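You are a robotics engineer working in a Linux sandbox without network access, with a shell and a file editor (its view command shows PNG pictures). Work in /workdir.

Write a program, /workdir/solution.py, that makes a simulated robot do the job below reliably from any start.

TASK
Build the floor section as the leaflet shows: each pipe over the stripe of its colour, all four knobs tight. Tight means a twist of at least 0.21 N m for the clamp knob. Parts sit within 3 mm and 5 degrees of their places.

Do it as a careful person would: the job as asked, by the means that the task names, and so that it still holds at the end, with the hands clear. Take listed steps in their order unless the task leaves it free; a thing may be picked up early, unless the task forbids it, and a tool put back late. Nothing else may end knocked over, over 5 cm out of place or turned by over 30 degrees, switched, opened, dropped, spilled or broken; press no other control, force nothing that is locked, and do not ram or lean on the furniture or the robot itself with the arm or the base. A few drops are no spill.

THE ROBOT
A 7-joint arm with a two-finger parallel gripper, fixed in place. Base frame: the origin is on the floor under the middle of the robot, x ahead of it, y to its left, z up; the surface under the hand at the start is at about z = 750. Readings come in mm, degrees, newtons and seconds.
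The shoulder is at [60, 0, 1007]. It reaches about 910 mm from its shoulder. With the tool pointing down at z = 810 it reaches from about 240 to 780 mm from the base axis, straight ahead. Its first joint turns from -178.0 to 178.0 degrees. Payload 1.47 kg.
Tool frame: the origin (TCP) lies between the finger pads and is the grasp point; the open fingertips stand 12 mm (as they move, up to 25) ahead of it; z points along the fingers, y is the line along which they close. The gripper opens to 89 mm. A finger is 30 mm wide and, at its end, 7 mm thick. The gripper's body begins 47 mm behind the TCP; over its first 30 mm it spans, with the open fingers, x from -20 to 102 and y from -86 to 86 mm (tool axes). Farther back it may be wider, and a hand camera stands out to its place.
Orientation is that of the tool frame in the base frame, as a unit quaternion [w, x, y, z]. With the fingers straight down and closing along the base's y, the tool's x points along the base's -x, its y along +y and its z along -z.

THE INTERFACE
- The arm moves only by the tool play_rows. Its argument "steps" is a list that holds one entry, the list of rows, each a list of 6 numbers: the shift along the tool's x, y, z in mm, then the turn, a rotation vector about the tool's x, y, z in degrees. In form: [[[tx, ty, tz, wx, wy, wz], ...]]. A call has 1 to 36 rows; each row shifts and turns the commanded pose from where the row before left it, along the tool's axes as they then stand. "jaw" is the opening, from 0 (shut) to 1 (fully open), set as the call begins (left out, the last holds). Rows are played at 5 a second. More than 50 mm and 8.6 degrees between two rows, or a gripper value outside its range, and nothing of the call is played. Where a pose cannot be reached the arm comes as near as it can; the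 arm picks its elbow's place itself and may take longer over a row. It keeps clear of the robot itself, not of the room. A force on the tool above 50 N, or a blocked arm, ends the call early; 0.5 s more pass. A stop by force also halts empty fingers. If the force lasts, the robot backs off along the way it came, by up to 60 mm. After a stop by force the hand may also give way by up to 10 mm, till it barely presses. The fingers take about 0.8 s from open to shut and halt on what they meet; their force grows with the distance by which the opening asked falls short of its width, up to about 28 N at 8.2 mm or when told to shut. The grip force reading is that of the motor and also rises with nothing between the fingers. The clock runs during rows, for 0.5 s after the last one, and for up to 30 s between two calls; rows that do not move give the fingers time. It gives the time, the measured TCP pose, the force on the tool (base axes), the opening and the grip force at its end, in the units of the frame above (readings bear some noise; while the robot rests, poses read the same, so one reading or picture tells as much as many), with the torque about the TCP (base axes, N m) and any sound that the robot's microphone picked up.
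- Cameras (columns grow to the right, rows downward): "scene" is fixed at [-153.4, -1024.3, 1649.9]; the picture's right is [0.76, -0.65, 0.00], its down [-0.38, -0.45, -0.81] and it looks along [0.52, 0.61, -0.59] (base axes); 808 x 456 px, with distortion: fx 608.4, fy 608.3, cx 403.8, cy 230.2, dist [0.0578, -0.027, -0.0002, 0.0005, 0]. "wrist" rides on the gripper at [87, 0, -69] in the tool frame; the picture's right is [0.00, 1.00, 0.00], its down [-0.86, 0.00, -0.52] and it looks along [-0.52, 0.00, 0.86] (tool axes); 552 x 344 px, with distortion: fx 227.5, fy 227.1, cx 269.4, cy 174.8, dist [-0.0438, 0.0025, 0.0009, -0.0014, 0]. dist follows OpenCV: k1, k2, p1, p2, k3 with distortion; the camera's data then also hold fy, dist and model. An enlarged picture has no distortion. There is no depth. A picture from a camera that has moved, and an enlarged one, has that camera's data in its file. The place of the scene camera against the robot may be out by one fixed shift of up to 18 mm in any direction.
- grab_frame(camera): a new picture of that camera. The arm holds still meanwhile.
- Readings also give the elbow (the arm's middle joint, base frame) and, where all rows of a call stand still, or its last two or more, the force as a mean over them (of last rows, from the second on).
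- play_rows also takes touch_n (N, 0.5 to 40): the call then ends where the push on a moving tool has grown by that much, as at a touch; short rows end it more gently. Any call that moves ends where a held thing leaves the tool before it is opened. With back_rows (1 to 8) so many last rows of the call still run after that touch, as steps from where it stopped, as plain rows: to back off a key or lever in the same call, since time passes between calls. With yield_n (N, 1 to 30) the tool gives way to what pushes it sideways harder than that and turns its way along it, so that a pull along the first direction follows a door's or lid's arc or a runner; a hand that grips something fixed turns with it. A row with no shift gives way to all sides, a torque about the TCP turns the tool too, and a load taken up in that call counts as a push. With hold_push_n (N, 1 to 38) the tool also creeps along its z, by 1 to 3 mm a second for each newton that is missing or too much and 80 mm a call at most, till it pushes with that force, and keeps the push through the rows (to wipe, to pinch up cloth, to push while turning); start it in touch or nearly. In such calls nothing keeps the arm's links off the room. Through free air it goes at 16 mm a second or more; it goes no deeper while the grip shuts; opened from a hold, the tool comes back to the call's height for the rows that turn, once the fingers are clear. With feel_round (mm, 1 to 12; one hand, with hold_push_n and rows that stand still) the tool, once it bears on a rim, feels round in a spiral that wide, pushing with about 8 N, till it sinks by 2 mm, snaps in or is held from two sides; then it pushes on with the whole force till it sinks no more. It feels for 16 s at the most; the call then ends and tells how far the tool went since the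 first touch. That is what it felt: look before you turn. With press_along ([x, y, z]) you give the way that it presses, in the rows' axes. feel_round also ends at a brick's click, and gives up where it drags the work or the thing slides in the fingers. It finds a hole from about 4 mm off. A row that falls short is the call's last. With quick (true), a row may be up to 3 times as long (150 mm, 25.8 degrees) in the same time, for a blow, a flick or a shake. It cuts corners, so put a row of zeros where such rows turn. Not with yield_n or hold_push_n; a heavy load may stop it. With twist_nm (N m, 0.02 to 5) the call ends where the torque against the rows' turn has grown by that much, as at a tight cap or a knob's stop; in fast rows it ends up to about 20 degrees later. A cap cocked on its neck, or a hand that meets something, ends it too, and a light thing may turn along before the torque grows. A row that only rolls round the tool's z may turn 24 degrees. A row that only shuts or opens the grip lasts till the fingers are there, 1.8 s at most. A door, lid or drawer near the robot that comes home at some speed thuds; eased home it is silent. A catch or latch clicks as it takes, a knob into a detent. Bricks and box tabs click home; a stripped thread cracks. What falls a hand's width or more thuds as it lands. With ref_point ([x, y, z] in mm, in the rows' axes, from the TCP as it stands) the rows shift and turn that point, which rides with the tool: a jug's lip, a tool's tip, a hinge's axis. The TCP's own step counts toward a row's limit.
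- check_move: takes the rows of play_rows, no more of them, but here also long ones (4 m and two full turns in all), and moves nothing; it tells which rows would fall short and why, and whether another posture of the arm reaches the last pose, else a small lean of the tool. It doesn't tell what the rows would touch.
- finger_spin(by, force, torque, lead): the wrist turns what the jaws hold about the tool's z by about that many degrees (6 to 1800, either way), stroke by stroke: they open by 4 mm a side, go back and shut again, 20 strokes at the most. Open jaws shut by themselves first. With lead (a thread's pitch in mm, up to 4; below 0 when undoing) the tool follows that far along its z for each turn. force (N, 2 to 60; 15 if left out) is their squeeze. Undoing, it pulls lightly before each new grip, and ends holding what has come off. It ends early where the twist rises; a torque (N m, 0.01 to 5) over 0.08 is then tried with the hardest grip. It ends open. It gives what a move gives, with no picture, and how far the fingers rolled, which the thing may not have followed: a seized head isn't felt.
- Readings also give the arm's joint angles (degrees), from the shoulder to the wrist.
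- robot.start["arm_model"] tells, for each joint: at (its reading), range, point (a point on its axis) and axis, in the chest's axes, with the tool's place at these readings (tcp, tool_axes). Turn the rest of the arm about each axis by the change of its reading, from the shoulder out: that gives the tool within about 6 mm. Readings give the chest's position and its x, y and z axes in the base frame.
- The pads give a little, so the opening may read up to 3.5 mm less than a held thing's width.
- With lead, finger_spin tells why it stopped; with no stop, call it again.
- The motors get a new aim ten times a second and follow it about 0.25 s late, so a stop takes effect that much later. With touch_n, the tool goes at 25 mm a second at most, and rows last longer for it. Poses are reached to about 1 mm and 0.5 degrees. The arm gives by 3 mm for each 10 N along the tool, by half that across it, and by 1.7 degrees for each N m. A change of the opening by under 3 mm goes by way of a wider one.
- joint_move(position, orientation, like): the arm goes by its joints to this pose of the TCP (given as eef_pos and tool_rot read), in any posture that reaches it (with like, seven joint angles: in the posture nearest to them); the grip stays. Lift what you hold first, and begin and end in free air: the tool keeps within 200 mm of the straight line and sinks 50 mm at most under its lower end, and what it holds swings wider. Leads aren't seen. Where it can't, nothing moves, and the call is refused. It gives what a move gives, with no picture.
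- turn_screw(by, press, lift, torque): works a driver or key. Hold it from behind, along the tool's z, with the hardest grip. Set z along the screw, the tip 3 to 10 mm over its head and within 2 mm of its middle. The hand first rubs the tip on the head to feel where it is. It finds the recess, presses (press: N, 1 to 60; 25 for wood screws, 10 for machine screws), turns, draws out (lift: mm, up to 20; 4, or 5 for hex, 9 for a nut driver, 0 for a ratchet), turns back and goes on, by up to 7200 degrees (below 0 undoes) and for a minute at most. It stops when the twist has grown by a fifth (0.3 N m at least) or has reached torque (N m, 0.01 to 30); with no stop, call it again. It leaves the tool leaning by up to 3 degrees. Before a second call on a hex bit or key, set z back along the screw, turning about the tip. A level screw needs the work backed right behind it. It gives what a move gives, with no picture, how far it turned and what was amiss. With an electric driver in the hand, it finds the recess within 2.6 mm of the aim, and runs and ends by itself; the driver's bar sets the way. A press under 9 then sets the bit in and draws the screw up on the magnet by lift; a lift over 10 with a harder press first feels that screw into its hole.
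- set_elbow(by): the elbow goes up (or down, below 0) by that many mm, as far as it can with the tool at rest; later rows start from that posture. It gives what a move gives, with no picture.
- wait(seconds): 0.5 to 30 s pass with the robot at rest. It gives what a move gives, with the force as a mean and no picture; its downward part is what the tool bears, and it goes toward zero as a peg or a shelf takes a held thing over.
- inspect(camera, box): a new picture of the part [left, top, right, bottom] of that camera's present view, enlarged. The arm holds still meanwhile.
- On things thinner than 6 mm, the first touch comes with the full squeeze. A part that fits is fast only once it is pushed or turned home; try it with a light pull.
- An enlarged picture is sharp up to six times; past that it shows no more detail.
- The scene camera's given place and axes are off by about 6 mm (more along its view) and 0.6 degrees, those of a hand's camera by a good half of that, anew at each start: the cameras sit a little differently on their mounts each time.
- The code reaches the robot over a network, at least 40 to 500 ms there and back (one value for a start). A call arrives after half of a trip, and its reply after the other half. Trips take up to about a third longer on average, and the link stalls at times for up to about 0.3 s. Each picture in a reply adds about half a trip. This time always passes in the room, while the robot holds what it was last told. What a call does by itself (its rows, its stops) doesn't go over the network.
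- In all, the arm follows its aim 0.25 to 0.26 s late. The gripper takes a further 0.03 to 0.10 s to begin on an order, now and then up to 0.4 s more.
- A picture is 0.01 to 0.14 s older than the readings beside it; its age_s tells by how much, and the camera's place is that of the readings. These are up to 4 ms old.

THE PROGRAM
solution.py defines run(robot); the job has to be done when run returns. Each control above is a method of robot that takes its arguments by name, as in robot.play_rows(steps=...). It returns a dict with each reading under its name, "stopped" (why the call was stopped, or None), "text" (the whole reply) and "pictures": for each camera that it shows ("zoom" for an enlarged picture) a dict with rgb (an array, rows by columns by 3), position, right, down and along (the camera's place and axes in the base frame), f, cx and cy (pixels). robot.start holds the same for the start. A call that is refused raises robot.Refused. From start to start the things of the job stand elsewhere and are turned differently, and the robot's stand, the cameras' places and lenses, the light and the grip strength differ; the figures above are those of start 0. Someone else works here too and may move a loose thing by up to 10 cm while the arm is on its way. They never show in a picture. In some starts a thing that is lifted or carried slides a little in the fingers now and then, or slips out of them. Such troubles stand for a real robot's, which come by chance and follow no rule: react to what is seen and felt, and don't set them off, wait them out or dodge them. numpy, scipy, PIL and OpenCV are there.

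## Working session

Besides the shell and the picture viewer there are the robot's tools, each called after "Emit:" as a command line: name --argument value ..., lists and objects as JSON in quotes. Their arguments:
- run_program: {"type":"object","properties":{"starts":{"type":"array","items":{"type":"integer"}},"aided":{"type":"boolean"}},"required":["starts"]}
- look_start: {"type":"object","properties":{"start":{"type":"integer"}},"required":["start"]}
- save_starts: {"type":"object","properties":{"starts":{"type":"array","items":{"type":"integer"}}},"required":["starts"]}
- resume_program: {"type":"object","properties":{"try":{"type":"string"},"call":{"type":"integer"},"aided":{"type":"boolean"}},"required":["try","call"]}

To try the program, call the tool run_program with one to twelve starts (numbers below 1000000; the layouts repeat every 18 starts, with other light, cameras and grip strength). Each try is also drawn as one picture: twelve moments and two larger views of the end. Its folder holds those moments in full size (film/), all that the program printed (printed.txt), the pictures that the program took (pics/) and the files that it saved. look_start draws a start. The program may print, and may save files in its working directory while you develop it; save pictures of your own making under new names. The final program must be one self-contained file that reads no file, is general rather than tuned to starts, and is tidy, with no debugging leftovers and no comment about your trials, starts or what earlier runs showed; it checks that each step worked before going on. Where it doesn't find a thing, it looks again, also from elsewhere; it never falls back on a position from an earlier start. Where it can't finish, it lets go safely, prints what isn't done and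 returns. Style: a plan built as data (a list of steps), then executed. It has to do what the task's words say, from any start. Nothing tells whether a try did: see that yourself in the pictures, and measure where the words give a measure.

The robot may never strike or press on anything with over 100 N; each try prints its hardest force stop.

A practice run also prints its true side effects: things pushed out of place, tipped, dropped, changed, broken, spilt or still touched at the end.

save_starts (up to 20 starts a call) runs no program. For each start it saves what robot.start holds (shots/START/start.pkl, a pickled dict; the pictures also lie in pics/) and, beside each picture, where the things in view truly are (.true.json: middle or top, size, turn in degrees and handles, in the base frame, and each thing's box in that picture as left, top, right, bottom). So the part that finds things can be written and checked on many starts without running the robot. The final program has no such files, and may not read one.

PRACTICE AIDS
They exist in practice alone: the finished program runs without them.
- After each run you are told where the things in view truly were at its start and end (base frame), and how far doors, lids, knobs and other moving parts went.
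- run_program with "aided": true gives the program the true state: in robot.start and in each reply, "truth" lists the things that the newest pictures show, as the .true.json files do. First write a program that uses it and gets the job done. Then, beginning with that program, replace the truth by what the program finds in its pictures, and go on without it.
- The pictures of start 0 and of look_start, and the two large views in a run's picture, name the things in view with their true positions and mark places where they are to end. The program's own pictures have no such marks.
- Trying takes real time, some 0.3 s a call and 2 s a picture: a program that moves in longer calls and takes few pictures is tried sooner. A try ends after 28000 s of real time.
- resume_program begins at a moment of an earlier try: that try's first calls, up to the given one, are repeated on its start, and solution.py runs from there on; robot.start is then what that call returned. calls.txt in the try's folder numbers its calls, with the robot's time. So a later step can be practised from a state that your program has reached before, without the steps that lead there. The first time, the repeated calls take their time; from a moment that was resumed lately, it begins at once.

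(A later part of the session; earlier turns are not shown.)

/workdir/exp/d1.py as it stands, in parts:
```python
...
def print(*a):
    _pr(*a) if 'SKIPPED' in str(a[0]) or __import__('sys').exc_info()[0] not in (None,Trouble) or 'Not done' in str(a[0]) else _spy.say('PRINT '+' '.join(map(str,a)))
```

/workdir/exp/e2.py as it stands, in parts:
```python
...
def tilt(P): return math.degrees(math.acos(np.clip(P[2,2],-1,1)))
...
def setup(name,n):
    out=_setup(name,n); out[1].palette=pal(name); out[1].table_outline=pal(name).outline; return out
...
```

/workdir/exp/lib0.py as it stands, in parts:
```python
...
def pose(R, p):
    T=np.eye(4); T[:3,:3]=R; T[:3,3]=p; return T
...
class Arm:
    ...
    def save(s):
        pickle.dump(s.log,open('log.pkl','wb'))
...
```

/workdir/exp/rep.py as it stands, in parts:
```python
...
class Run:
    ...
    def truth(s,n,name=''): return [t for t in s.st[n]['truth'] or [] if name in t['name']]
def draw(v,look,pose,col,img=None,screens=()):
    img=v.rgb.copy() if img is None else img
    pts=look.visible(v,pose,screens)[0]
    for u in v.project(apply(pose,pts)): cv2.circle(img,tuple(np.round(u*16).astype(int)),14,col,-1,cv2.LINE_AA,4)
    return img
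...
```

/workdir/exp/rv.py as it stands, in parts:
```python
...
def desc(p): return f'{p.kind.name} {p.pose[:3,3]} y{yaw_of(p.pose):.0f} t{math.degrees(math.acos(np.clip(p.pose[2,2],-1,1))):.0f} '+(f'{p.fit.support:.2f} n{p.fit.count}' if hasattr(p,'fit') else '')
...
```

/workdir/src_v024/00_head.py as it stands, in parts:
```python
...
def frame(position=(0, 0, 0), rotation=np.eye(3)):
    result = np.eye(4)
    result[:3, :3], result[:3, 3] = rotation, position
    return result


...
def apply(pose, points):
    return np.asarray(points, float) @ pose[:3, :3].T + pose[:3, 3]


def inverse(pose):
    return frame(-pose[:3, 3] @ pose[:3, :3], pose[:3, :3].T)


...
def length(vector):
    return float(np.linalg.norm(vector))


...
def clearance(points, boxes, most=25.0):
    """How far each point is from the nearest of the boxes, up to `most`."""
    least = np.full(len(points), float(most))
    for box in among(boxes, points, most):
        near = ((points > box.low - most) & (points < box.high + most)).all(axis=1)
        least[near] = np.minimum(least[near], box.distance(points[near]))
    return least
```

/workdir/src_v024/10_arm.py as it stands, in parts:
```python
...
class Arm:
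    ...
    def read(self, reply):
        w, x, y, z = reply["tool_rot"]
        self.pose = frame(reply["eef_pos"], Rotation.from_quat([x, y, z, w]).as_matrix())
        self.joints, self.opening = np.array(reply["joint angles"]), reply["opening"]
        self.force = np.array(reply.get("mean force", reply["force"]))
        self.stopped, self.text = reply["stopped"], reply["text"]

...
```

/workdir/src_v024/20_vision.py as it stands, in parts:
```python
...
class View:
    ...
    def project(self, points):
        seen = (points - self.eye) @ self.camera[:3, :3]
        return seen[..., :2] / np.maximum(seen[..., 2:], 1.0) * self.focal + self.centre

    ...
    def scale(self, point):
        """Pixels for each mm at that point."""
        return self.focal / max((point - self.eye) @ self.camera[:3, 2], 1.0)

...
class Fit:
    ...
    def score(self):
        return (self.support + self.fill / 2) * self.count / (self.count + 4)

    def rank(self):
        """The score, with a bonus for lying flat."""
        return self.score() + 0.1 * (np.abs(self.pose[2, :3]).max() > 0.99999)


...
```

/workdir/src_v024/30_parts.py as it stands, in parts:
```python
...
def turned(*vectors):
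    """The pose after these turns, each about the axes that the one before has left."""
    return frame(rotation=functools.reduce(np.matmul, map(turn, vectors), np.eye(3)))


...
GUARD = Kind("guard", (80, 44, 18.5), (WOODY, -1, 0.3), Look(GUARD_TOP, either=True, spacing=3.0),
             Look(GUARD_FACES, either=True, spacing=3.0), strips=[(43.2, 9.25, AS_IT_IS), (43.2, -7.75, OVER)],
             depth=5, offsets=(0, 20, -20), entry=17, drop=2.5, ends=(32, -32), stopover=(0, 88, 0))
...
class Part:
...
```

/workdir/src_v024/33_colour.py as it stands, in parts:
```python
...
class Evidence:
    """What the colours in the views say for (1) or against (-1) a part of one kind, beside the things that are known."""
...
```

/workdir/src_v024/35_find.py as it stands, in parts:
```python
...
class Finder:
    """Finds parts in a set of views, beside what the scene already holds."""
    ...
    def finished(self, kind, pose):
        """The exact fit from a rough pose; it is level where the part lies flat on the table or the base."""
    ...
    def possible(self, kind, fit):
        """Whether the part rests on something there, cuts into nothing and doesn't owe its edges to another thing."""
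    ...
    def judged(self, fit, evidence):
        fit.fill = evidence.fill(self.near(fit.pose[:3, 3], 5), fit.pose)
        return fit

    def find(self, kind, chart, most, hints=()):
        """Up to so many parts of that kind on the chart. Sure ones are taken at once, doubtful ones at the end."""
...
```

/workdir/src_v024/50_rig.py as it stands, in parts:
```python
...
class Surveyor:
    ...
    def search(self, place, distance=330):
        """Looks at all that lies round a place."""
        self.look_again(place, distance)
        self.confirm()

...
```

View /workdir/pics/m.png

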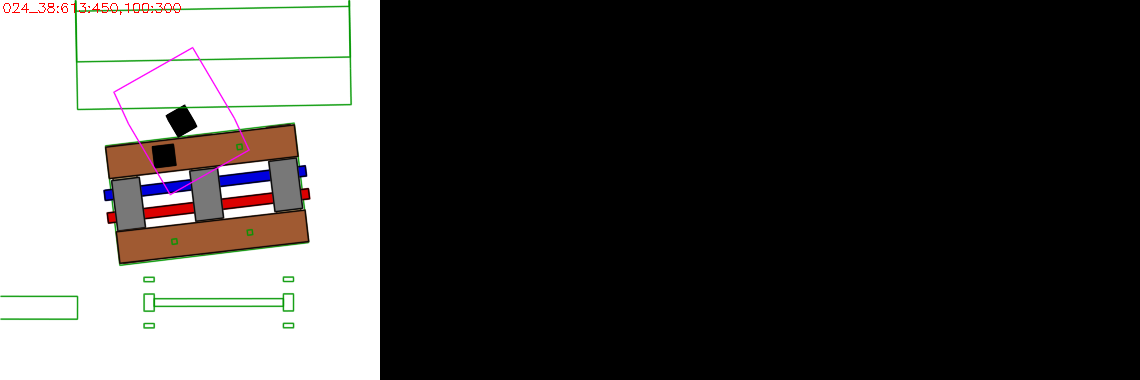

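```bash
cd /workdir && export OMP_NUM_THREADS=1; grep -E '^#' runs/024_start39/log.txt | awk -F'[# ]' '($2>=232 && $2<=510)' | cut -c1-260 | grep -v -E 'home_in|track_base|aim_at'
```

```text
#235 t405 seat_fit dowel 5 views 1 sup 0.94 n 17 d [0.4 0.9 0. ]
#235 t405 PRINT fit dowel 5: done
#242 t420 take dowel at [319.8 352.2 755.   40.3 102.1 102.1] cost 9.3 held [ -2.    0.   29.2 -90.5  90.8 -52.4] TRUE-est [ 0.2 -0.2  0. ] tilt 90
#246 t426 DROPPED dowel from [418.9 163.  906.4]
#246 t426 PRINT fit dowel 6: harness: the held thing left the tool
#258 t447 review 5 views at [408.6 172.6] r247 6s GONE [] UNBUILT [] NEW dowel [324.2 227.5 755. ] y-4 t90 0.78 TRUE-est [-0.2 -0.5  0. ] tilt 90 MISSING []
#268 t468 review 5 views at [324.2 227.5] r165 4s GONE [] UNBUILT [] NEW dowel [324.4 227.1 755. ] y-4 t90 0.72 TRUE-est [-0.4 -0.1  0. ] tilt 90 MISSING []
#278 t497 take dowel at [324.  227.3 755.   90.   -3.   -3. ] cost 11.7 held [ -4.8  -0.   29.3 -31.4  31.2 -86. ] TRUE-est [ 0.  -0.3  0. ] tilt 90
#281 t503 check_hold dowel still 0.92 [-0.1  0.1 -0.3] r-0.3 slid 0.92 [-0.1  0.1 -0.3] r-0.3  TRUE-est [-0.6  0.6  0.3] tilt 180
#283 t505 check_hold dowel still 0.68 [ 0.   0.  -0.2] r0.2 slid 0.84 [ 0.8  0.  -1.7] r3.9 MOVED TRUE-est [-0.5  0.7 -0.6] tilt 180
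#283 t505 mark 1.00 n 32 [-0.2  0.3]
#289 t512 peck (0, 0) gap 18.4 end -2.0
#293 t516 peck (1.1, 0) gap 18.3 end -2.0
#296 t519 peck (-1.1, 0) gap 18.4 end -2.0
#301 t524 peck (0, 1.1) gap 17.8 end -2.0
#306 t529 peck (0, -1.1) gap 17.6 end -2.0
#310 t534 peck (2.2, 0) gap 16.9 end -2.0
#315 t539 peck (-2.2, 0) gap 17.2 end -2.0
#320 t544 check_hold dowel still 0.58 [-0.1 -0.  -0.6] r-0.4 slid 0.80 [-0.8 -0.1 -0.3] r-4.3 MOVED TRUE-est [-0.7  4.7  0.8] tilt 161
#322 t546 check_hold dowel still 0.55 [-0.1 -0.  -0.6] r-0.4 slid 0.72 [ 1.9 -0.   0.4] r-0.2 MOVED TRUE-est [-1.   4.2 -1.1] tilt 165
#322 t546 mark 1.00 n 32 [-0.5  0.8]
#329 t554 peck (0, 0) gap 16.4 end -2.0
#335 t561 peck (1.1, 0) gap 15.1 end -2.0
#341 t568 peck (-1.1, 0) gap 13.4 end -2.0
#347 t575 peck (0, 1.1) gap 10.9 end -2.0
#353 t582 peck (0, -1.1) gap 7.6 end -2.0
#358 t589 seat_fit dowel 6 views 1 sup 0.62 n 16 d [0.2 0.  0. ]
#358 t589 PRINT fit dowel 6: done
#369 t607 DROPPED joist from [452.6 229.6 874.9]
#369 t607 PRINT fit joist 1: harness: the held thing left the tool
#380 t625 review 5 views at [445.9 280.9] r248 10s GONE [('knob', [411.0, 317.0, 760.0]), ('knob', [202.0, 232.0, 760.0])] UNBUILT [] NEW knob [410.4 325.8 760.2] y19 t0 0.96 | knob [202.2 232.  760.2] y-10 t0 0.69 | joist [448.6 265.6 769.2] y-177 t90 0.98 TR
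#390 t650 review 5 views at [448.6 265.6] r197 0s GONE [] UNBUILT [] NEW joist [448.9 265.4 769.2] y-176 t90 0.92 TRUE-est [ 0.1 -0.4 -0.2] tilt 90 MISSING []
#397 t663 take joist at [500.9 387.3 781.7   0.    0.    7.7] cost 0.1 held [  -0.7    0.    27.8 -180.    -0.    -0.5] TRUE-est [ 0.1 -0.3 -0.7] tilt 0
#400 t665 check_hold joist still 0.73 [ 0.1 -0.  -0.2] r0.2 slid 0.73 [ 0.1 -0.  -0.2] r0.2  TRUE-est [ 1.  -0.2  0.4] tilt 0
#406 t674 peck (0, 0) gap 0.7 end -2.0
#411 t679 seat_fit joist 1 views 1 sup 0.92 n 128 d [ 0.6 -0.2 -0. ]
#411 t679 PRINT fit joist 1: done
#418 t694 take joist at [609.5 484.1 781.7  -0.   -0.   15.5] cost 2.9 held [ -34.7   -0.    28.3    0.  -179.9    0. ] TRUE-est [ 0.5 -0.1 -0.7] tilt 0
#421 t702 check_hold joist still 0.67 [ 0.  -0.1 -0.8] r0.1 slid 0.67 [ 0.  -0.1 -0.8] r0.1  TRUE-est [-1.   0.6 -0. ] tilt 0
#427 t711 peck (0, 0) gap 0.9 end -2.0
#432 t715 seat_fit joist 2 views 1 sup 0.93 n 128 d [ 0.   0.3 -0.1]
#432 t715 PRINT fit joist 2: done
#442 t736 take joist at [ 448.8  265.3  769.2    3.9 -125.5 -125.5] cost 8.5 held [  -4.    -0.     9.    29.7  110.3 -110.3] TRUE-est [ 0.2 -0.3 -0.2] tilt 90
#442 t736 set_down at [500.  460.  843.2  69.3 -69.3  69.3] tool [629.9  46.9 844.2 133.1 -43.7 -40.9]
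#457 t765 review 5 views at [499.7 460.8] r197 7s GONE [] UNBUILT [] NEW joist [499.5 460.4 843.2] y-122 t90 0.73 TRUE-est [-0.5 -0.4 -0.2] tilt 90 MISSING []
#466 t790 take joist at [499.9 460.4 843.2  69.4 -69.2  69.4] cost 7.7 held [ -62.     0.    59.7 -169.2   -0.    61.5] TRUE-est [-0.9 -0.4 -0.2] tilt 90
#466 t790 set_down at [500.  440.  781.7   0.    0.  135. ] tool [628.2  52.9 787.6  82.1 -39.6   5.5]
#478 t812 take joist at [499.  440.2 781.7   0.    0.  134.7] cost 0.7 held [ -1.    0.   26.8 180.    0.    0. ] TRUE-est [ 0.  -0.2 -0.7] tilt 0
#481 t817 check_hold joist still 0.76 [ 0.1 -0.2 -0.5] r0.2 slid 0.76 [ 0.1 -0.2 -0.5] r0.2  TRUE-est [ 0.2  0.1 -0.7] tilt 0
#488 t827 peck (0, 0) gap 6.4 end -2.0
#494 t836 peck (1.1, 0) gap 6.2 end -2.0
#500 t844 peck (-1.1, 0) gap 5.9 end -2.0
#505 t848 seat_fit joist 3 views 1 sup 0.54 n 128 d [ 3.5 -0.3 -0.1]
#508 t853 seat_fit joist 3 views 1 sup 0.60 n 128 d [ 3.7 -0.4  0.2]
#508 t853 PRINT fit joist 3: done
```

```bash
cd /workdir && export OMP_NUM_THREADS=1; grep -E '^#' runs/024_start47/log.txt | awk -F'[# ]' '($2>=598 && $2<=865)' | cut -c1-300 | grep -v -E 'home_in|track_base|aim_at' | head -70
```

```text
#604 t1270 take batten at [ 436.6 -187.   759.2   -0.    -0.     2.9] cost 1.0 held [   0.1   -0.    18.7 -180.     0.     0.2] TRUE-est [12.4 82.  -0.2] tilt 0
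#608 t1278 DROPPED batten from [567.9  75.  901.2]
#608 t1278 PRINT fit batten 1: harness: the held thing left the tool
#620 t1300 seat_fit red pipe 1 views 5 sup 0.95 n 364 d [ 0.2 -0.7  0.1]
#620 t1300 seat_fit blue pipe 1 views 5 sup 0.68 n 92 d [-0.5 -0.  -0.2]
#620 t1300 seat_fit guard 1 views 5 sup 0.83 n 134 d [0.3 0.6 0. ]
#620 t1300 seat_fit guard 2 views 5 sup 0.89 n 218 d [-0.6 -0.9  0. ]
#620 t1300 seat_fit guard 3 views 5 sup 0.99 n 220 d [-0.2 -0.5 -0.2]
#620 t1300 review 5 views at [562.3  55.9] r248 17s GONE [('batten', [449.0, -104.0, 759.0])] UNBUILT [] NEW batten [ 449.3 -104.6  759.2] y177 t0 0.66 TRUE-est [-0.3 -0.4 -0.2] tilt 0 | batten [541.6  78.1 862.8] y89 t34 0.68 TRUE-est [ -92.6 -183.1 -103.8] tilt 0 MISSING []
#630 t1335 seat_fit red pipe 1 views 5 sup 0.88 n 471 d [-0.1 -0.6  0. ]
#630 t1335 seat_fit blue pipe 1 views 5 sup 0.65 n 254 d [-0.7  0.5  0.1]
#630 t1335 seat_fit guard 1 views 5 sup 0.83 n 274 d [0.6 0.6 0.4]
#630 t1335 seat_fit guard 2 views 5 sup 0.95 n 259 d [ 0.4 -0.9  0.1]
#630 t1335 seat_fit guard 3 views 5 sup 0.97 n 243 d [-0.2 -0.6 -0.4]
#630 t1335 review 5 views at [541.6  78.1] r262 10s GONE [] UNBUILT [] NEW batten [543.1  79.6 857.1] y-91 t44 0.70 TRUE-est [ -94.1 -184.6  -98.1] tilt 0 MISSING []
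#640 t1364 seat_fit red pipe 1 views 5 sup 0.89 n 458 d [ 0.2 -0.6  0. ]
#640 t1364 seat_fit blue pipe 1 views 5 sup 0.83 n 163 d [-0.4  0.2 -0. ]
#640 t1364 seat_fit guard 1 views 5 sup 0.86 n 240 d [0.7 0.5 0.2]
#640 t1364 seat_fit guard 2 views 5 sup 0.95 n 245 d [ 0.4 -0.9 -0.1]
#640 t1364 seat_fit guard 3 views 5 sup 1.00 n 233 d [-0.3 -0.5 -0.4]
#640 t1364 review 5 views at [543.1  79.6] r248 20s GONE [('batten', [449.0, -104.0, 759.0])] UNBUILT [] NEW batten [ 449.4 -104.2  759.2] y177 t0 0.70 TRUE-est [-0.4 -0.8 -0.2] tilt 0 | batten [542.   77.8 861.8] y-91 t32 0.61 TRUE-est [ -93.  -182.8 -102.8] tilt 0 MISSING []
#650 t1402 seat_fit red pipe 1 views 5 sup 0.91 n 472 d [-0.1 -0.6  0. ]
#650 t1402 seat_fit blue pipe 1 views 5 sup 0.66 n 270 d [-0.7 -0.4 -0.2]
#650 t1402 seat_fit guard 1 views 5 sup 0.83 n 269 d [0.6 0.6 0.2]
#650 t1402 seat_fit guard 2 views 5 sup 0.94 n 259 d [ 0.5 -0.9 -0. ]
#650 t1402 seat_fit guard 3 views 5 sup 0.97 n 244 d [-0.1 -0.5 -0.4]
#650 t1402 review 5 views at [542.   77.8] r262 12s GONE [] UNBUILT [] NEW batten [543.2  79.6 857.2] y-91 t45 0.61 TRUE-est [ -94.2 -184.6  -98.2] tilt 0 MISSING []
#650 t1402 PRINT fit batten 1: the hand can't get at the part
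#660 t1432 review 5 views at [543.2  79.6] r248 11s GONE [] UNBUILT [] NEW  MISSING ['batten']
#660 t1432 PRINT fit batten 1: the hand can't get at the part
#668 t1464 take batten at [ 448.8 -104.2  759.2   -0.    -0.   177.4] cost 4.7 held [ 89.9   0.   19.1  -0.  179.9  -0. ] TRUE-est [ 0.2 -0.8 -0.2] tilt 0
#671 t1468 check_hold batten still 0.80 [-0.  -0.1 -0.5] r0.3 slid 0.80 [-0.  -0.1 -0.5] r0.3  TRUE-est [ 0.   0.  -0.2] tilt 0
#675 t1477 peck (0, 0) gap 20.1 end -2.0
#679 t1484 peck (1.1, 0) gap 20.0 end -2.0
#685 t1494 peck (-1.1, 0) gap 20.1 end -2.0
#691 t1503 peck (0, 1.1) gap 19.8 end -2.0
#697 t1512 peck (0, -1.1) gap 25.7 end -2.0
#701 t1517 peck (2.2, 0) gap 27.6 end -2.0
#707 t1527 peck (-2.2, 0) gap 19.9 end -2.0
#711 t1530 check_hold batten still 0.91 [ 0.   0.2 -0.1] r0.3 slid 0.91 [ 0.   0.2 -0.1] r0.3  TRUE-est [0.5 0.6 0.8] tilt 0
#718 t1542 peck (0, 0) gap 19.6 end -2.0
#724 t1552 peck (1.1, 0) gap 19.3 end -2.0
#730 t1561 peck (-1.1, 0) gap 19.6 end -2.0
#736 t1570 peck (0, 1.1) gap 19.9 end -2.0
#740 t1578 peck (0, -1.1) gap 19.6 end -2.0
#743 t1583 peck (2.2, 0) gap 27.1 end -2.0
#749 t1592 peck (-2.2, 0) gap 19.7 end -2.0
#753 t1595 check_hold batten still 0.91 [-0.   0.1  0.4] r-0.2 slid 0.91 [-0.   0.1  0.4] r-0.2  TRUE-est [0.  1.  0.2] tilt 0
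#757 t1604 peck (0, 0) gap 19.3 end -2.0
#762 t1611 peck (1.1, 0) gap 27.2 end -2.0
#768 t1620 peck (-1.1, 0) gap 19.6 end -2.0
#772 t1628 peck (0, 1.1) gap 19.4 end -2.0
#776 t1635 peck (0, -1.1) gap 19.4 end -2.0
#781 t1642 peck (2.2, 0) gap 27.3 end -2.0
#785 t1649 peck (-2.2, 0) gap 19.5 end -2.0
#785 t1649 PRINT fit batten 1: it does not go in
#786 t1651 set_down at [ 448.8 -104.2  759.2   -0.    -0.   177.4] tool [315.3 -18.4 778.4  15.9  -0.1   0.3]
#799 t1680 take batten at [ 448.  -103.7  759.2   -0.    -0.   177.7] cost 10.7 held [ 90.8  -0.   20.3   0.  179.9  -0. ] TRUE-est [ 0.  -0.3 -0.2] tilt 0
#802 t1684 check_hold batten still 0.89 [0.  0.2 0.3] r-0.0 slid 0.89 [0.  0.2 0.3] r-0.0  TRUE-est [ 0.1 -0.1  0. ] tilt 0
#809 t1696 peck (0, 0) gap 20.0 end -2.0
#815 t1705 peck (1.1, 0) gap 25.2 end -2.0
#821 t1714 peck (-1.1, 0) gap 20.2 end -2.0
#827 t1723 peck (0, 1.1) gap 20.2 end -2.0
#833 t1733 peck (0, -1.1) gap 19.8 end -2.0
#838 t1740 peck (2.2, 0) gap 27.1 end -2.0
#844 t1749 peck (-2.2, 0) gap 19.7 end -2.0
#860 t1803 PRINT fit batten 1: it does not go in
#861 t1820 set_down at [ 448.  -103.7  759.2   -0.    -0.   177.7] tool [313.4 -18.6 779.5  16.2   0.1  -0.2]
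```

```bash
cd /workdir && export OMP_NUM_THREADS=1; grep -E '^#' runs/024_start49/log.txt | awk -F'[# ]' '($2>=345 && $2<=515)' | cut -c1-330 | grep -v -E 'home_in|track_base|aim_at|seat_fit'; echo; grep -E '^#' runs/024_start53/log.txt | awk -F'[# ]' '($2>=445 && $2<=600)' | cut -c1-330 | grep -v -E 'home_in|track_base|aim_at|seat_fit'
```

```text
#345 t525 PRINT fit guard 1: done
#353 t540 take guard at [ 390.3 -383.9  759.3   -0.    -0.     0.8] cost 0.8 held [   0.    -0.    28.  -180.     0.    -0.2] TRUE-est [ 0.7 -0.1 -0.3] tilt 0
#354 t542 PRINT fit guard 2: stopped in row 8: the held thing left the tool; the commanded pose is now the measured one
#366 t562 review 5 views at [ 498.7 -205.1] r248 8s GONE [] UNBUILT [] NEW  MISSING ['guard']
#376 t585 review 5 views at [ 390.3 -383.9] r248 6s GONE [] UNBUILT [] NEW  MISSING ['guard']
#394 t622 review 5 views at [ 655.1 -468.2] r248 9s GONE [] UNBUILT [] NEW guard [ 707.2 -497.5  757.4] y8 t0 0.93 TRUE-est [-0.2 -0.5  1.6] tilt 0 | guard [ 700.6 -493.7  785.6] y8 t21 0.60 TRUE-est [  6.4  -4.3 -26.6] tilt 0 MISSING []
#405 t642 review 5 views at [ 700.6 -493.7] r165 4s GONE [] UNBUILT [] NEW  MISSING ['guard']
#405 t642 PRINT fit guard 2: the fingers closed to 0 mm, not to 44
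#415 t664 take guard at [ 707.1 -497.5  757.4   -0.2   -0.1    7.5] cost 6.4 held [ -4.9  -0.   25.3 169.1  -0.   61.7] TRUE-est [-0.1 -0.5  1.6] tilt 0
#415 t664 set_down at [ 620.  -400.   759.3    0.     0.     0. ] tool [678.  -36.2 781.8  36.2  23.7 -32.4]
#427 t684 take guard at [ 620.2 -400.   759.3    0.     0.    -0.2] cost 0.7 held [  -0.1   -0.    27.8 -180.    -0.     0.2] TRUE-est [ 0.8  0.  -0.3] tilt 0
#430 t687 check_hold guard still 0.67 [-0.1 -0.   0. ] r-0.4 slid 0.86 [ 0.1 -0.  -1.2] r1.4 MOVED TRUE-est [1.  0.  0.2] tilt 0
#436 t695 peck (0, 0) gap -0.1 end 5.1
#436 t695 centre -0.6
#441 t699 PRINT fit guard 2: done
#451 t717 review 5 views at [512.5 121.7] r210 6s GONE [] UNBUILT [] NEW  MISSING ['guard']
#461 t739 review 5 views at [520.3 -58. ] r210 3s GONE [] UNBUILT [] NEW guard [ 509.8 -172.1  766.8] y-29 t22 0.95 TRUE-est [0.2 0.1 1.2] tilt 25 MISSING []
#471 t757 review 5 views at [ 509.8 -172.1] r165 6s GONE [] UNBUILT [] NEW  MISSING ['guard']
#510 t812 review 17 views at [515.   41.9] r365 22s GONE [] UNBUILT [] NEW  MISSING ['guard']
#510 t812 PRINT fit guard 3: no such part is to be seen

#450 t822 take guard at [ 327.5 -281.6  759.4   -0.     0.   105.7] cost 0.8 held [ -1.1   0.   28.4   0.  179.9  -0. ] TRUE-est [-0.5  0.6 -0.4] tilt 0
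#451 t824 PRINT fit guard 1: stopped in row 7: the held thing left the tool; the commanded pose is now the measured one
#463 t844 review 5 views at [ 410.3 -221. ] r248 3s GONE [] UNBUILT [] NEW guard [ 351.8 -269.1  759.4] y-70 t0 0.99 TRUE-est [ 0.2  0.1 -0.4] tilt 0 MISSING []
#471 t863 take guard at [ 561.7 -358.7  759.4   -0.    -0.     0.9] cost 0.8 held [  -0.1    0.    27.9 -180.     0.    -0.2] TRUE-est [ 0.3 -0.3 -0.4] tilt 0
#474 t867 check_hold guard still 0.88 [ 0.2  0.  -0.7] r0.9 slid 0.88 [ 0.2  0.  -0.7] r0.9  TRUE-est [ 0.3 -0.8  0.1] tilt 0
#478 t873 peck (0, 0) gap 0.1 end 4.4
#478 t873 centre -0.4
#483 t877 PRINT fit guard 1: done
#490 t892 take guard at [ 506.7 -428.6  759.4    0.     0.    -1.8] cost 0.8 held [ -0.4   0.   27.5 180.    0.    0.2] TRUE-est [ 0.3  0.6 -0.4] tilt 0
#494 t898 DROPPED guard from [ 578.6 -122.9  901.5]
#494 t898 PRINT fit guard 2: harness: the held thing left the tool
#505 t917 review 5 views at [ 589.4 -103.2] r248 9s GONE [] UNBUILT [] NEW  MISSING ['guard']
#516 t944 review 5 views at [ 506.7 -428.6] r247 6s GONE [] UNBUILT [] NEW  MISSING ['guard']
#524 t966 take guard at [ 351.3 -269.   759.4    0.     0.   -69.8] cost 5.2 held [  0.    0.   20.6 127.3 127.3   0. ] TRUE-est [ 0.7  0.  -0.4] tilt 0
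#527 t969 check_hold guard still 0.98 [ 0.   0.  -0.1] r0.3 slid 0.98 [ 0.   0.  -0.1] r0.3  TRUE-est [ 0.2 -0.2 -0.2] tilt 0
#533 t976 peck (0, 0) gap 0.3 end 3.0
#533 t976 centre 0.2
#538 t981 PRINT fit guard 2: done
#549 t1000 review 5 views at [541.6 137.9] r210 9s GONE [] UNBUILT [] NEW  MISSING ['guard']
#559 t1024 review 5 views at [532.9 -42.4] r210 16s GONE [('batten', [434.0, -172.0, 759.0])] UNBUILT [] NEW batten [ 433.7 -171.6  758.8] y180 t1 0.86 TRUE-est [ 0.3 -0.4  0.2] tilt 0 MISSING ['guard']
#598 t1093 review 17 views at [515.   57.8] r365 17s GONE [] UNBUILT [] NEW  MISSING ['guard']
#598 t1093 PRINT fit guard 3: no such part is to be seen
```

```bash
cd /workdir && export OMP_NUM_THREADS=1; cat exp/cr.py; ls runs/024_start47 runs/024_start47/film; python3 exp/cr.py 024_47:630:540,78,850:170:3 024_49:471:510,-172,767:70:3 024_53:505:580,-120,780:130:3
```

```text
# crops round a point in the last views: python3 exp/cr.py RUN:call:x,y,z:r[:nviews] ...
exec(open('/workdir/exp/rep.py').read().split("if __name__")[0])
def crop(v,p,r,size=200):
    c=v.project(np.array(p,float)); h=r*v.scale(np.array(p,float)); k=size/(2*h)
    return cv2.warpAffine(v.rgb,np.array([[k,0,size/2-k*c[0]],[0,k,size/2-k*c[1]]]),(size,size),flags=cv2.INTER_CUBIC)
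def tile(rows,out='/workdir/pics/m.png'):
    n=max(map(len,rows)); cv2.imwrite(out,np.vstack([np.hstack(r+[0*r[0]]*(n-len(r))) for r in rows])[...,::-1])
if __name__=='__main__':
    rows=[]
    for a in sys.argv[1:]:
        f=a.split(':'); R=Run(f[0].replace('_','_start')); ns=[k for k in sorted(R.st) if k<=int(f[1])][-int((f+[5])[4]):]
        rows.append([crop(R.view(k),vec(f[2]),float(f[3])) for k in ns]); cv2.putText(rows[-1][0],f[0]+':'+f[1],(2,12),0,.4,(255,0,0),1)
    tile(rows)
runs/024_start47:
calls.txt
film
film.png
log.txt
pics
printed.txt
solution.py
state.pkl

runs/024_start47/film:
00_0s.png
01_59s.png
02_110s.png
03_220s.png
04_363s.png
05_563s.png
06_925s.png
07_1144s.png
08_1420s.png
09_1749s.png
10_2154s.png
11_2606s.png
```

View /workdir/pics/m.png

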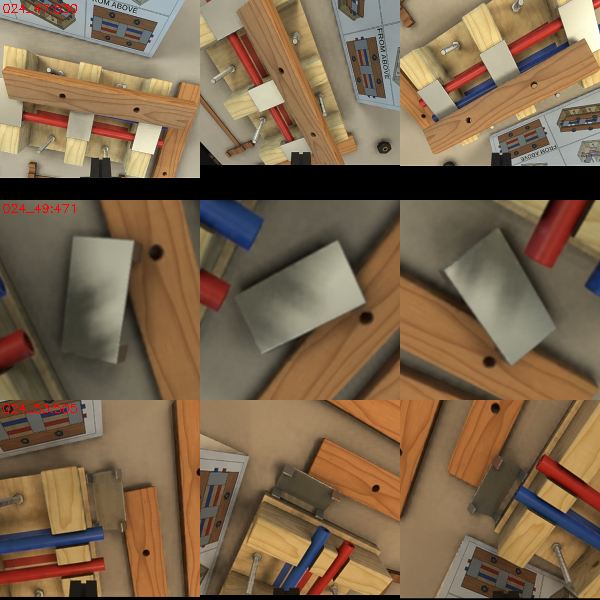

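```bash
cd /workdir && export OMP_NUM_THREADS=1; cat exp/rv.py exp/e2.py exp/e3.py
```

```text
# replays a review: RUN call [n views]
exec(open('/workdir/exp/rep.py').read().split("if __name__")[0])
import time
def desc(p): return f'{p.kind.name} {p.pose[:3,3]} y{yaw_of(p.pose):.0f} t{math.degrees(math.acos(np.clip(p.pose[2,2],-1,1))):.0f} '+(f'{p.fit.support:.2f} n{p.fit.count}' if hasattr(p,'fit') else '')
def setup(name,n):
    R=Run(name); m=re.search(rf'^#{n} t\d+ review (\d+) views at \[(.*?)\] r(\d+)',R.log,re.M)
    ns=[k for k in sorted(R.st) if k<=n][-(int(m[1]) if m else 5):]; sc=R.scene(ns[-1]); views=[R.view(k) for k in ns]
    c,r=(vec(m[2]),float(m[3])) if m else (np.mean([v.ground(v.centre,765)[:2] for v in views],axis=0),170)
    return R,sc,views,Chart(views,c-r,c+r,sc.leaflet)
def paint(views,sc,before=()):
    ims=[]
    for v in views:
        im=v.rgb.copy()
        for p in sc.loose: draw(v,p.look(),p.pose,(0,255,255) if p in before else (0,255,0),im)
        ims.append(im)
    return ims
if __name__=='__main__':
    ims=[]
    for n in sys.argv[2:]:
        R,sc,views,chart=setup(sys.argv[1],int(n)); before=list(sc.loose); print('missing',[k.name for k in KIT if sc.missing(k)]); t=time.time()
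        sc.review(views,chart); print(f'{time.time()-t:.0f}s gone',[desc(p) for p in before if p not in sc.loose],'new',[desc(p) for p in sc.loose if p not in before],'missing',[k.name for k in KIT if sc.missing(k)])
        ims+=paint(views,sc,before)[:6]; ims+=[0*ims[0]]*(-len(ims)%3)
    sheet(ims,3,.95)
exec(open('/workdir/exp/rv.py').read().split("if __name__=='__main__':\n    ims")[0])
import os
@functools.cache
def pal(name):
    f=f'/workdir/data/pal2_{name}.pkl'
    if os.path.exists(f):
        P=Palette(); P.outline,sh=pickle.load(open(f,'rb')); P.shares={K.get(k,k):v for k,v in sh.items()}; return P
    R=Run(name); n0=R.calls('take_stock')[0][0]; sc=R.scene(min(k for k in R.st if k>n0))
    sc.learn([R.view(k,err=R.st[n0]['err']) for k in sorted(R.st) if k<=n0]); P=sc.palette; P.outline=sc.table_outline
    pickle.dump((P.outline,{getattr(k,'name',k):v.astype(np.float32) for k,v in P.shares.items()}),open(f,'wb')); return P
def tilt(P): return math.degrees(math.acos(np.clip(P[2,2],-1,1)))
_setup=setup
def setup(name,n):
    out=_setup(name,n); out[1].palette=pal(name); out[1].table_outline=pal(name).outline; return out
def right(kind,P,t):
    if not t: return False
    d=length(P[:3,3]-t[0]); dt=abs(tilt(P)-t[1])
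    if kind in (DOWEL,BATTEN): dt=min(dt,abs(180-tilt(P)-t[1]))
    return d<(5 if kind is not DOWEL else 4) and (dt<14 or 'pipe' in kind.name)
exec(open('/workdir/exp/e2.py').read())
from multiprocessing import Pool
S=pickle.load(open('/workdir/data/set.pkl','rb'))
S=[s for s in S if s[0][:3]==os.environ.get("RUN",s[0][:3])]
S=[s for s in S if not ('pipe' in s[2] and s[0][-2:] in('22','27','25','35') and s[1]>480 and s[0][:3]=='021')]
if len(sys.argv)>1: S=[s for s in S if any(a in (s[2][:3],f'{s[0][-2:]}:{s[1]}') for a in sys.argv[1:])]
def job(s):
    name,n,k,t=s; kind=K[k]; R,sc,views,chart=setup(name,n); t0=time.time()
    F=Finder(views,sc); ps=F.find(kind,chart,1); F0=Finder(views,sc)
    good=max([f for f in F.fits if right(kind,f.pose,t)],key=Fit.score,default=None)
    f=lambda r:'-' if r is None else f'{r.support:.2f}/{r.fill:.2f}'+('' if F0.possible(kind,r) else '!')
    ok=bool(ps) and right(kind,ps[0].pose,t)
    if ok or (not ps and not t) or (not t and ps[0].fit.support>.85 and ps[0].fit.fill>.4): return None,time.time()-t0
    return f"{k[:3]} {name[:3]}_{name[-2:]}:{n} {'t%d'%t[1] if t else 'none'} +{f(good)} "+(f"GOT {f(ps[0].fit)} {ps[0].pose[:3,3].round()} t{tilt(ps[0].pose):.0f} d{length(ps[0].pose[:3,3]-t[0]) if t else -1:.0f}" if ps else 'nothing'),time.time()-t0
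res=Pool(2).map(job,sorted(S,key=lambda s:(s[2],s[0],s[1])),1)
print('\n'.join(r for r,_ in res if r)); print(len(res),sum(r is None for r,_ in res),np.mean([t for _,t in res]))
```

```bash
cd /workdir && export OMP_NUM_THREADS=1; cat > exp/dbg.py <<'E'
# all fits of a find near a point: python3 exp/dbg.py 024_49:471:guard:x,y,z [hint]
exec(open('/workdir/exp/e2.py').read())
ims=[]
for a in sys.argv[1:]:
    f=a.split(':'); name=f[0].replace('_','_start'); R,sc,views,chart=setup(name,int(f[1])); kind=K[f[2].replace('_',' ')]; c=vec(f[3])
    sc.loose=[p for p in sc.loose if not (p.kind is kind and length(p.pose[:3,3]-c)<30)]
    hints=[Part(K[k],p).pose for n in sorted(R.st) if int(f[1])-11<n<=int(f[1])+1 for k,p in R.st[n]['loose'] if K[k] is kind and length(p[:3,3]-c)<30][:1]
    F=Finder(views,sc); ps=F.find(kind,chart,1,hints); F0=Finder(views,sc)
    print(a,'found',[desc(p) for p in ps],'truth',[(t['centre'],t['tilt']) for t in R.truth(int(f[1]),kind.name)], 'hints',len(hints))
    near=sorted([x for x in F.fits if length(x.pose[:3,3]-c)<30],key=Fit.score,reverse=True)
    for x in near[:6]: print('  ',desc(Part(kind,x.pose)),f'sup {x.support:.2f} n {x.count} fill {x.fill:.2f} score {x.score():.2f} possible {F0.possible(kind,x)}')
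    if near:
        for v in F0.near(near[0].pose[:3,3],5):
            im=draw(v,kind.all_round or kind.look,near[0].pose,(0,255,0),screens=F0.screens); u=v.project(near[0].pose[:3,3]); h=max(kind.size)*.8*v.scale(c); k=200/(2*h)
            ims.append(cv2.warpAffine(im,np.array([[k,0,100-k*u[0]],[0,k,100-k*u[1]]]),(200,200),flags=cv2.INTER_CUBIC))
        ims+=[0*ims[0]]*(-len(ims)%5)
if ims: cv2.imwrite('/workdir/pics/m.png',np.vstack([np.hstack(ims[i:i+5]) for i in range(0,len(ims),5)])[...,::-1])
E
python3 exp/dbg.py 024_49:461:guard:510,-172,767 024_49:471:guard:510,-172,767 024_53:505:guard:590,-125,765 024_53:559:guard:590,-125,765 024_38:575:knob:296,185,765 024_38:509:knob:296,185,765
```

```text
024_49:461:guard:510,-172,767 found ['guard [ 509.8 -172.1  766.9] y151 t22 0.95 n326'] truth [([518.0, 32.0, 832.0], 0), ([510.0, -172.0, 768.0], 25), ([511.0, 157.0, 832.0], 0)] hints 0
   guard [ 509.8 -172.1  766.9] y151 t22  sup 0.95 n 326 fill 0.04 score 0.96 possible True
   guard [ 511.4 -170.4  770.5] y-34 t22  sup 0.45 n 388 fill 0.17 score 0.53 possible True
   guard [ 519.7 -172.4  783.1] y-33 t161  sup 0.33 n 494 fill 0.01 score 0.33 possible True
   guard [ 525.  -195.4  759.6] y-90 t24  sup 0.11 n 366 fill 0.26 score 0.24 possible False
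024_49:471:guard:510,-172,767 found [] truth [([518.0, 32.0, 832.0], 0), ([510.0, -172.0, 768.0], 25), ([511.0, 157.0, 832.0], 0)] hints 0
   guard [ 510.  -172.1  767.6] y-29 t24  sup 0.87 n 328 fill -0.04 score 0.84 possible True
   guard [ 510.  -172.   767.6] y-29 t24  sup 0.87 n 328 fill -0.04 score 0.84 possible True
   guard [ 510.  -172.1  767.6] y-29 t24  sup 0.87 n 328 fill -0.04 score 0.84 possible True
   guard [ 510.  -172.   767.6] y151 t24  sup 0.88 n 328 fill -0.13 score 0.80 possible True
   guard [ 513.1 -166.   783.2] y-29 t157  sup 0.63 n 486 fill -0.15 score 0.56 possible True
   guard [ 513.1 -166.   783.3] y-29 t157  sup 0.63 n 486 fill -0.15 score 0.55 possible True
024_53:505:guard:590,-125,765 found [] truth [([352.0, -269.0, 759.0], 0), ([575.0, -128.0, 769.0], 151), ([543.0, 172.0, 832.0], 0)] hints 0
   guard [ 573.7 -127.7  785.9] y-0 t174  sup 0.41 n 416 fill -0.49 score 0.17 possible True
024_53:559:guard:590,-125,765 found [] truth [([538.0, 47.0, 832.0], 0), ([575.0, -128.0, 769.0], 151), ([543.0, 172.0, 832.0], 0)] hints 0
   guard [ 591.2 -112.4  777.9] y50 t60  sup 0.12 n 142 fill 0.06 score 0.14 possible False
   guard [ 601.9 -120.3  786.7] y50 t115  sup 0.17 n 126 fill -0.33 score 0.01 possible False
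024_38:575:knob:296,185,765 found [] truth [] hints 0
   knob [296.3 185.5 762.2] y-58 t158  sup 0.33 n 193 fill 0.49 score 0.56 possible True
   knob [295.2 185.9 764.9] y-52 t165  sup 0.31 n 196 fill 0.51 score 0.55 possible True
   knob [296.2 185.6 762.1] y-58 t158  sup 0.31 n 194 fill 0.49 score 0.54 possible True
   knob [295.2 186.1 765.5] y-53 t165  sup 0.29 n 198 fill 0.51 score 0.54 possible True
   knob [295.2 186.  765.5] y-53 t165  sup 0.28 n 198 fill 0.51 score 0.53 possible True
   knob [296.6 185.6 761.7] y-62 t157  sup 0.29 n 192 fill 0.48 score 0.52 possible True
024_38:509:knob:296,185,765 found [] truth [] hints 0
   knob [296.  185.2 763.9] y-56 t163  sup 0.40 n 181 fill 0.48 score 0.63 possible True
   knob [296.6 184.1 759.7] y-69 t180  sup 0.39 n 177 fill 0.48 score 0.62 possible True
   knob [297.1 184.3 763.7] y63 t171  sup 0.39 n 180 fill 0.49 score 0.62 possible True
   knob [296.2 185.6 764.9] y-111 t167  sup 0.41 n 187 fill 0.44 score 0.62 possible True
   knob [296.  185.1 763.9] y-55 t163  sup 0.37 n 180 fill 0.49 score 0.60 possible True
   knob [295.5 183.1 764.3] y91 t161  sup 0.35 n 170 fill 0.46 score 0.56 possible True
```

View /workdir/pics/m.png

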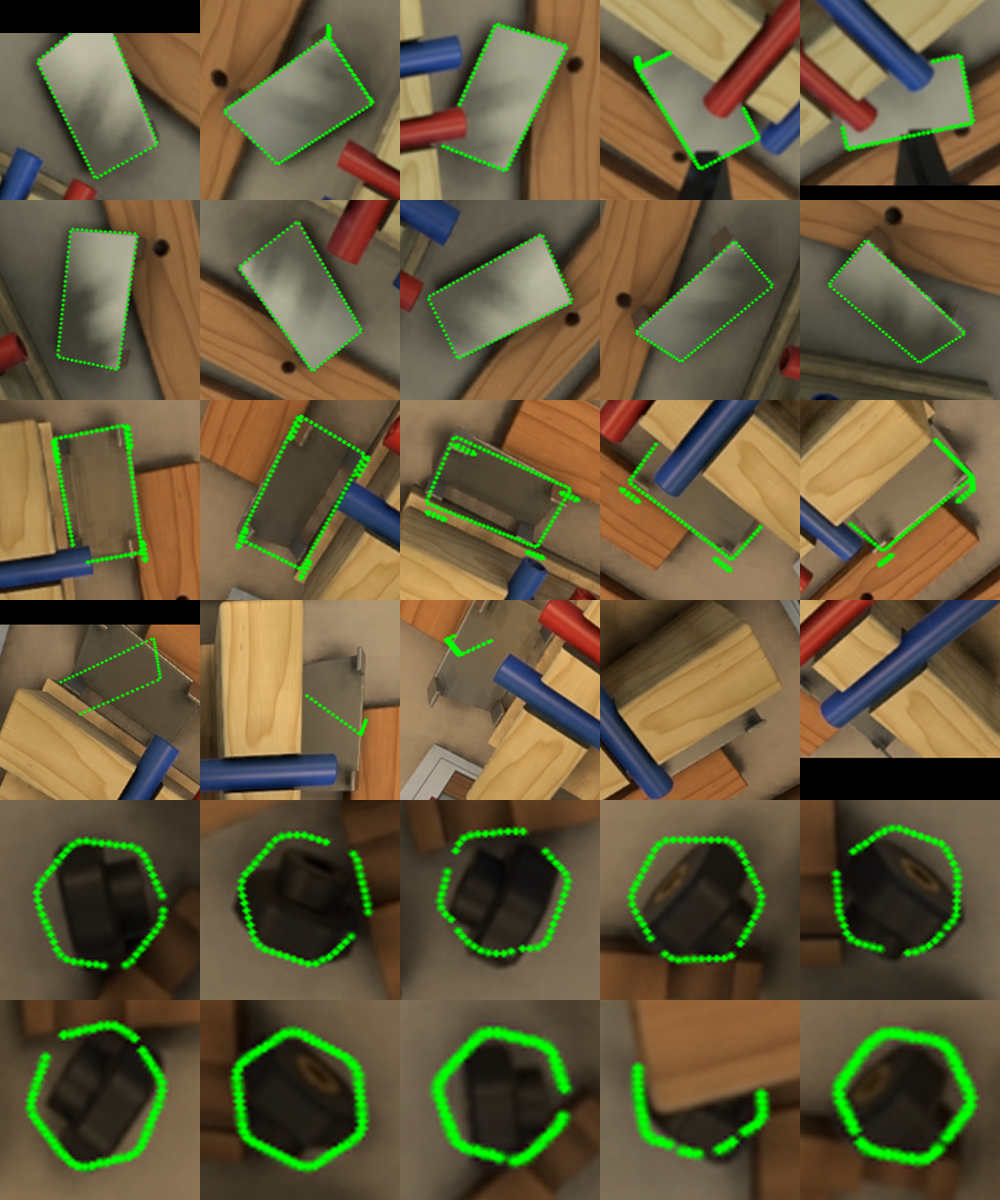

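```bash
cd /workdir && cat > exp/nat.py <<'E'
import glob,re,numpy as np
rows=[]; starts=set()
for d in sorted(glob.glob('runs/0*_start*')):
    try: L=open(d+'/log.txt').read().split('\n')
    except: continue
    starts.add(d)
    take=None; base=None; ntake=0; tt=0
    for i,l in enumerate(L):
        m=re.match(r'#\d+ t(\d+) take (.*?) at \[(.*?)\]',l)
        if m: take=(m[2],np.array(m[3].split()[:3],float)); ntake+=1; tt=int(m[1])
        m=re.search(r'track_base \w+ \[(.*?),(.*?),',l)
        if m: base=np.array([m[1],m[2]],float)
        if l.startswith('   #') and 'held thing left' in l:
            m=re.match(r'\s+#(\d+) t(\d+) (\w+) (\d*) (\{.*?\}) \[(.*?)\]',l); p=np.array(m[6].split(','),float)
            print(d[5:],m[1],take[0],'take#',ntake,'dt',int(m[2])-tt,'rows',m[4],re.search(r'row (\d+)',l)[1],m[5],'z',round(p[2]),'from take',round(np.linalg.norm(p[:2]-take[1][:2])),'to base',None if base is None else round(np.linalg.norm(p[:2]-base)))
print(len(starts))
E
python3 exp/nat.py
```

```text
017_start4 297 red pipe take# 11 dt 33 rows 7 7 {} z 922 from take 195 to base 151
017_start5 145 dowel take# 4 dt 18 rows 15 11 {} z 949 from take 153 to base 265
017_start6 169 dowel take# 6 dt 4 rows 18 17 {} z 941 from take 524 to base 102
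017_start8 56 dowel take# 1 dt 3 rows 16 13 {} z 940 from take 88 to base None
017_start8 228 dowel take# 8 dt 42 rows 7 7 {} z 951 from take 284 to base 236
019_start21 343 blue pipe take# 12 dt 47 rows 5 5 {} z 872 from take 430 to base 414
019_start23 137 dowel take# 4 dt 4 rows 2 2 {} z 943 from take 448 to base 69
019_start24 279 red pipe take# 12 dt 1 rows 8 1 {} z 867 from take 140 to base 281
019_start24 325 guard take# 14 dt 3 rows 19 10 {} z 924 from take 311 to base 208
019_start24 363 guard take# 15 dt 39 rows 5 5 {} z 870 from take 219 to base 495
021_start24 101 dowel take# 2 dt 3 rows 13 11 {} z 939 from take 280 to base None
021_start24 808 joist take# 9 dt 26 rows 6 6 {} z 906 from take 60 to base 276
021_start24 1026 guard take# 15 dt 114 rows 6 6 {} z 873 from take 138 to base 492
021_start24 1121 guard take# 18 dt 25 rows 5 5 {} z 896 from take 2 to base 5
021_start24 1140 guard take# 19 dt 7 rows 11 9 {'touch_n': 7} z 867 from take 2 to base 1
021_start24 1142 guard take# 19 dt 9 rows 4 4 {} z 869 from take 3 to base 1
021_start24 1154 guard take# 19 dt 23 rows 5 5 {} z 902 from take 4 to base 7
021_start27 544 guard take# 15 dt 3 rows 17 8 {} z 897 from take 215 to base 280
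023_start20 386 guard take# 13 dt 4 rows 21 21 {} z 928 from take 607 to base 125
023_start24 285 joist take# 9 dt 36 rows 3 2 {} z 874 from take 412 to base 206
023_start27 273 joist take# 9 dt 34 rows 6 6 {} z 895 from take 85 to base 397
024_start44 239 dowel take# 7 dt 34 rows 8 8 {} z 926 from take 295 to base 238
024_start44 562 joist take# 17 dt 70 rows 6 6 {} z 1016 from take 5 to base 380
024_start49 354 guard take# 14 dt 2 rows 13 8 {} z 931 from take 277 to base 169
024_start53 451 guard take# 17 dt 2 rows 16 7 {} z 929 from take 179 to base 224
77
```

```bash
cd /workdir && export OMP_NUM_THREADS=1; cat > exp/t1.py <<'E'
exec(open('/workdir/exp/e2.py').read())
R,sc,views,chart=setup('024_start53',505); F=Finder(views,sc); ev=Evidence(views,sc,GUARD)
print(R.truth(505,'guard'))
best=[]
for yaw in range(-20,20,4):
  for roll in (151,-151):
    P=frame([575,-128,769])@turned([0,0,yaw],[roll,0,0]); best.append(F.judged(F.finished(GUARD,P),ev))
b=max(best,key=lambda f:f.support); print(wt(b.pose),b.support,b.count,b.fill,F.possible(GUARD,b),tilt(b.pose))
np.save('/tmp/g53.npy',b.pose)
ims=[]
ends,worth=F.edges; loc=apply(inverse(b.pose),ends.reshape(-1,3)).reshape(-1,2,3)
near=(np.abs(loc)<[48,28,14]).all(axis=(1,2)); order=np.argsort(-worth); rank=np.empty(len(worth),int); rank[order]=np.arange(len(worth))
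for k in sorted(np.flatnonzero(near),key=lambda k:-worth[k])[:25]: print(loc[k].ravel(),f'{worth[k]:.1f}',rank[k],clearance(ends[k].mean(axis=0)[None],F.screens,3))
for v in views:
    for d in (0,1):
        im=draw(v,GUARD.all_round,b.pose,(0,255,0),screens=F.screens) if d else v.rgb.copy()
        if not d:
            for s in v.segments: cv2.line(im,tuple((s[0]*16).astype(int)),tuple((s[1]*16).astype(int)),(255,0,0),1,cv2.LINE_AA,4)
        u=v.project(b.pose[:3,3]); h=64*v.scale(b.pose[:3,3]); k=220/(2*h)
        ims.append(cv2.warpAffine(im,np.array([[k,0,110-k*u[0]],[0,k,110-k*u[1]]]),(220,220),flags=cv2.INTER_CUBIC))
cv2.imwrite('/workdir/pics/m.png',np.vstack([np.hstack(ims[0::2]),np.hstack(ims[1::2])])[...,::-1])
E
python3 exp/t1.py
```

```text
[{'name': 'pipe guard', 'centre': [352.0, -269.0, 759.0], 'size': [44.0, 80.0, 19.0], 'yaw': 20.0, 'tilt': 0, 'foot_top_z': [750.0, 768.0]}, {'name': 'pipe guard', 'centre': [575.0, -128.0, 769.0], 'size': [44.0, 80.0, 19.0], 'yaw': -93.0, 'tilt': 151, 'foot_top_z': [750.0, 788.0]}, {'name': 'pipe guard', 'centre': [543.0, 172.0, 832.0], 'size': [44.0, 80.0, 19.0], 'yaw': -93.0, 'tilt': 0, 'foot_top_z': [823.0, 841.0]}]
[ 575.2 -128.7  770.1  152.9   -3.7    0.4] 0.7630331753554502 422 -0.39066558324674006 True 152.89599027944334
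[-25.7 -20.3 -13.8  27.1 -20.1 -13.4] 14.5 135 [0.4]
[  5.8  22.3   8.2 -38.1  21.9   8.8] 13.9 148 [3.]
[-27.2  21.7   9.3  14.9  21.1   9. ] 13.4 163 [3.]
[ 14.9  21.3   9.1 -26.3  21.9   9.4] 13.2 173 [3.]
[-30.2  21.9   7.6   8.4  21.2   8.9] 11.9 224 [3.]
[ 23.2  21.6   4.1 -27.7  22.4   2.7] 11.9 228 [3.]
[ 12.9  21.8   3.9 -27.6  22.5   2.4] 11.7 235 [3.]
[-26.7  22.7   6.5   8.4  21.3   8.7] 11.7 236 [3.]
[  7.5  22.4   6.4 -26.3  21.9   9.3] 11.5 244 [3.]
[  5.5  21.4   9.4 -30.   22.    8.6] 11.4 245 [3.]
[  6.8  22.6   2.6 -33.   22.2   2.9] 11.3 250 [3.]
[-27.5  22.7   6.6   4.5  21.5   8.4] 11.2 257 [3.]
[  5.6  22.2   8.7 -26.7  21.9   9.8] 11.1 260 [3.]
[-26.7  22.6   6.7   4.5  21.5   8.3] 11.0 264 [3.]
[  6.7  22.6   2.3 -27.6  22.3   2.7] 10.9 267 [3.]
[  5.5  21.3   9.5 -26.1  22.3   8.1] 10.8 270 [3.]
[-11.5 -21.4 -11.4  27.1 -20.2 -13.2] 10.7 277 [0.4]
[  6.1  21.4  10.3 -26.7  21.9   9.8] 10.2 303 [2.6]
[  6.6  20.5  12.  -26.6  21.5  10.6] 9.6 342 [1.2]
[  9.8  25.   -0.6 -30.1  27.6  -4.4] 8.3 438 [3.]
[ 10.2  25.1  -2.3 -29.5  27.8  -7.6] 8.3 443 [3.]
[ -1.3 -20.6 -12.8  25.5 -20.6 -12.5] 7.7 511 [0.5]
[ 10.   25.1  -1.5 -23.1  27.4  -6.8] 7.4 547 [3.]
[  4.   25.    3.4 -28.5  27.2  -0.2] 7.2 592 [3.]
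[ 15.5  24.3   0.3 -24.1  25.7  -1.7] 6.9 622 [3.]
```

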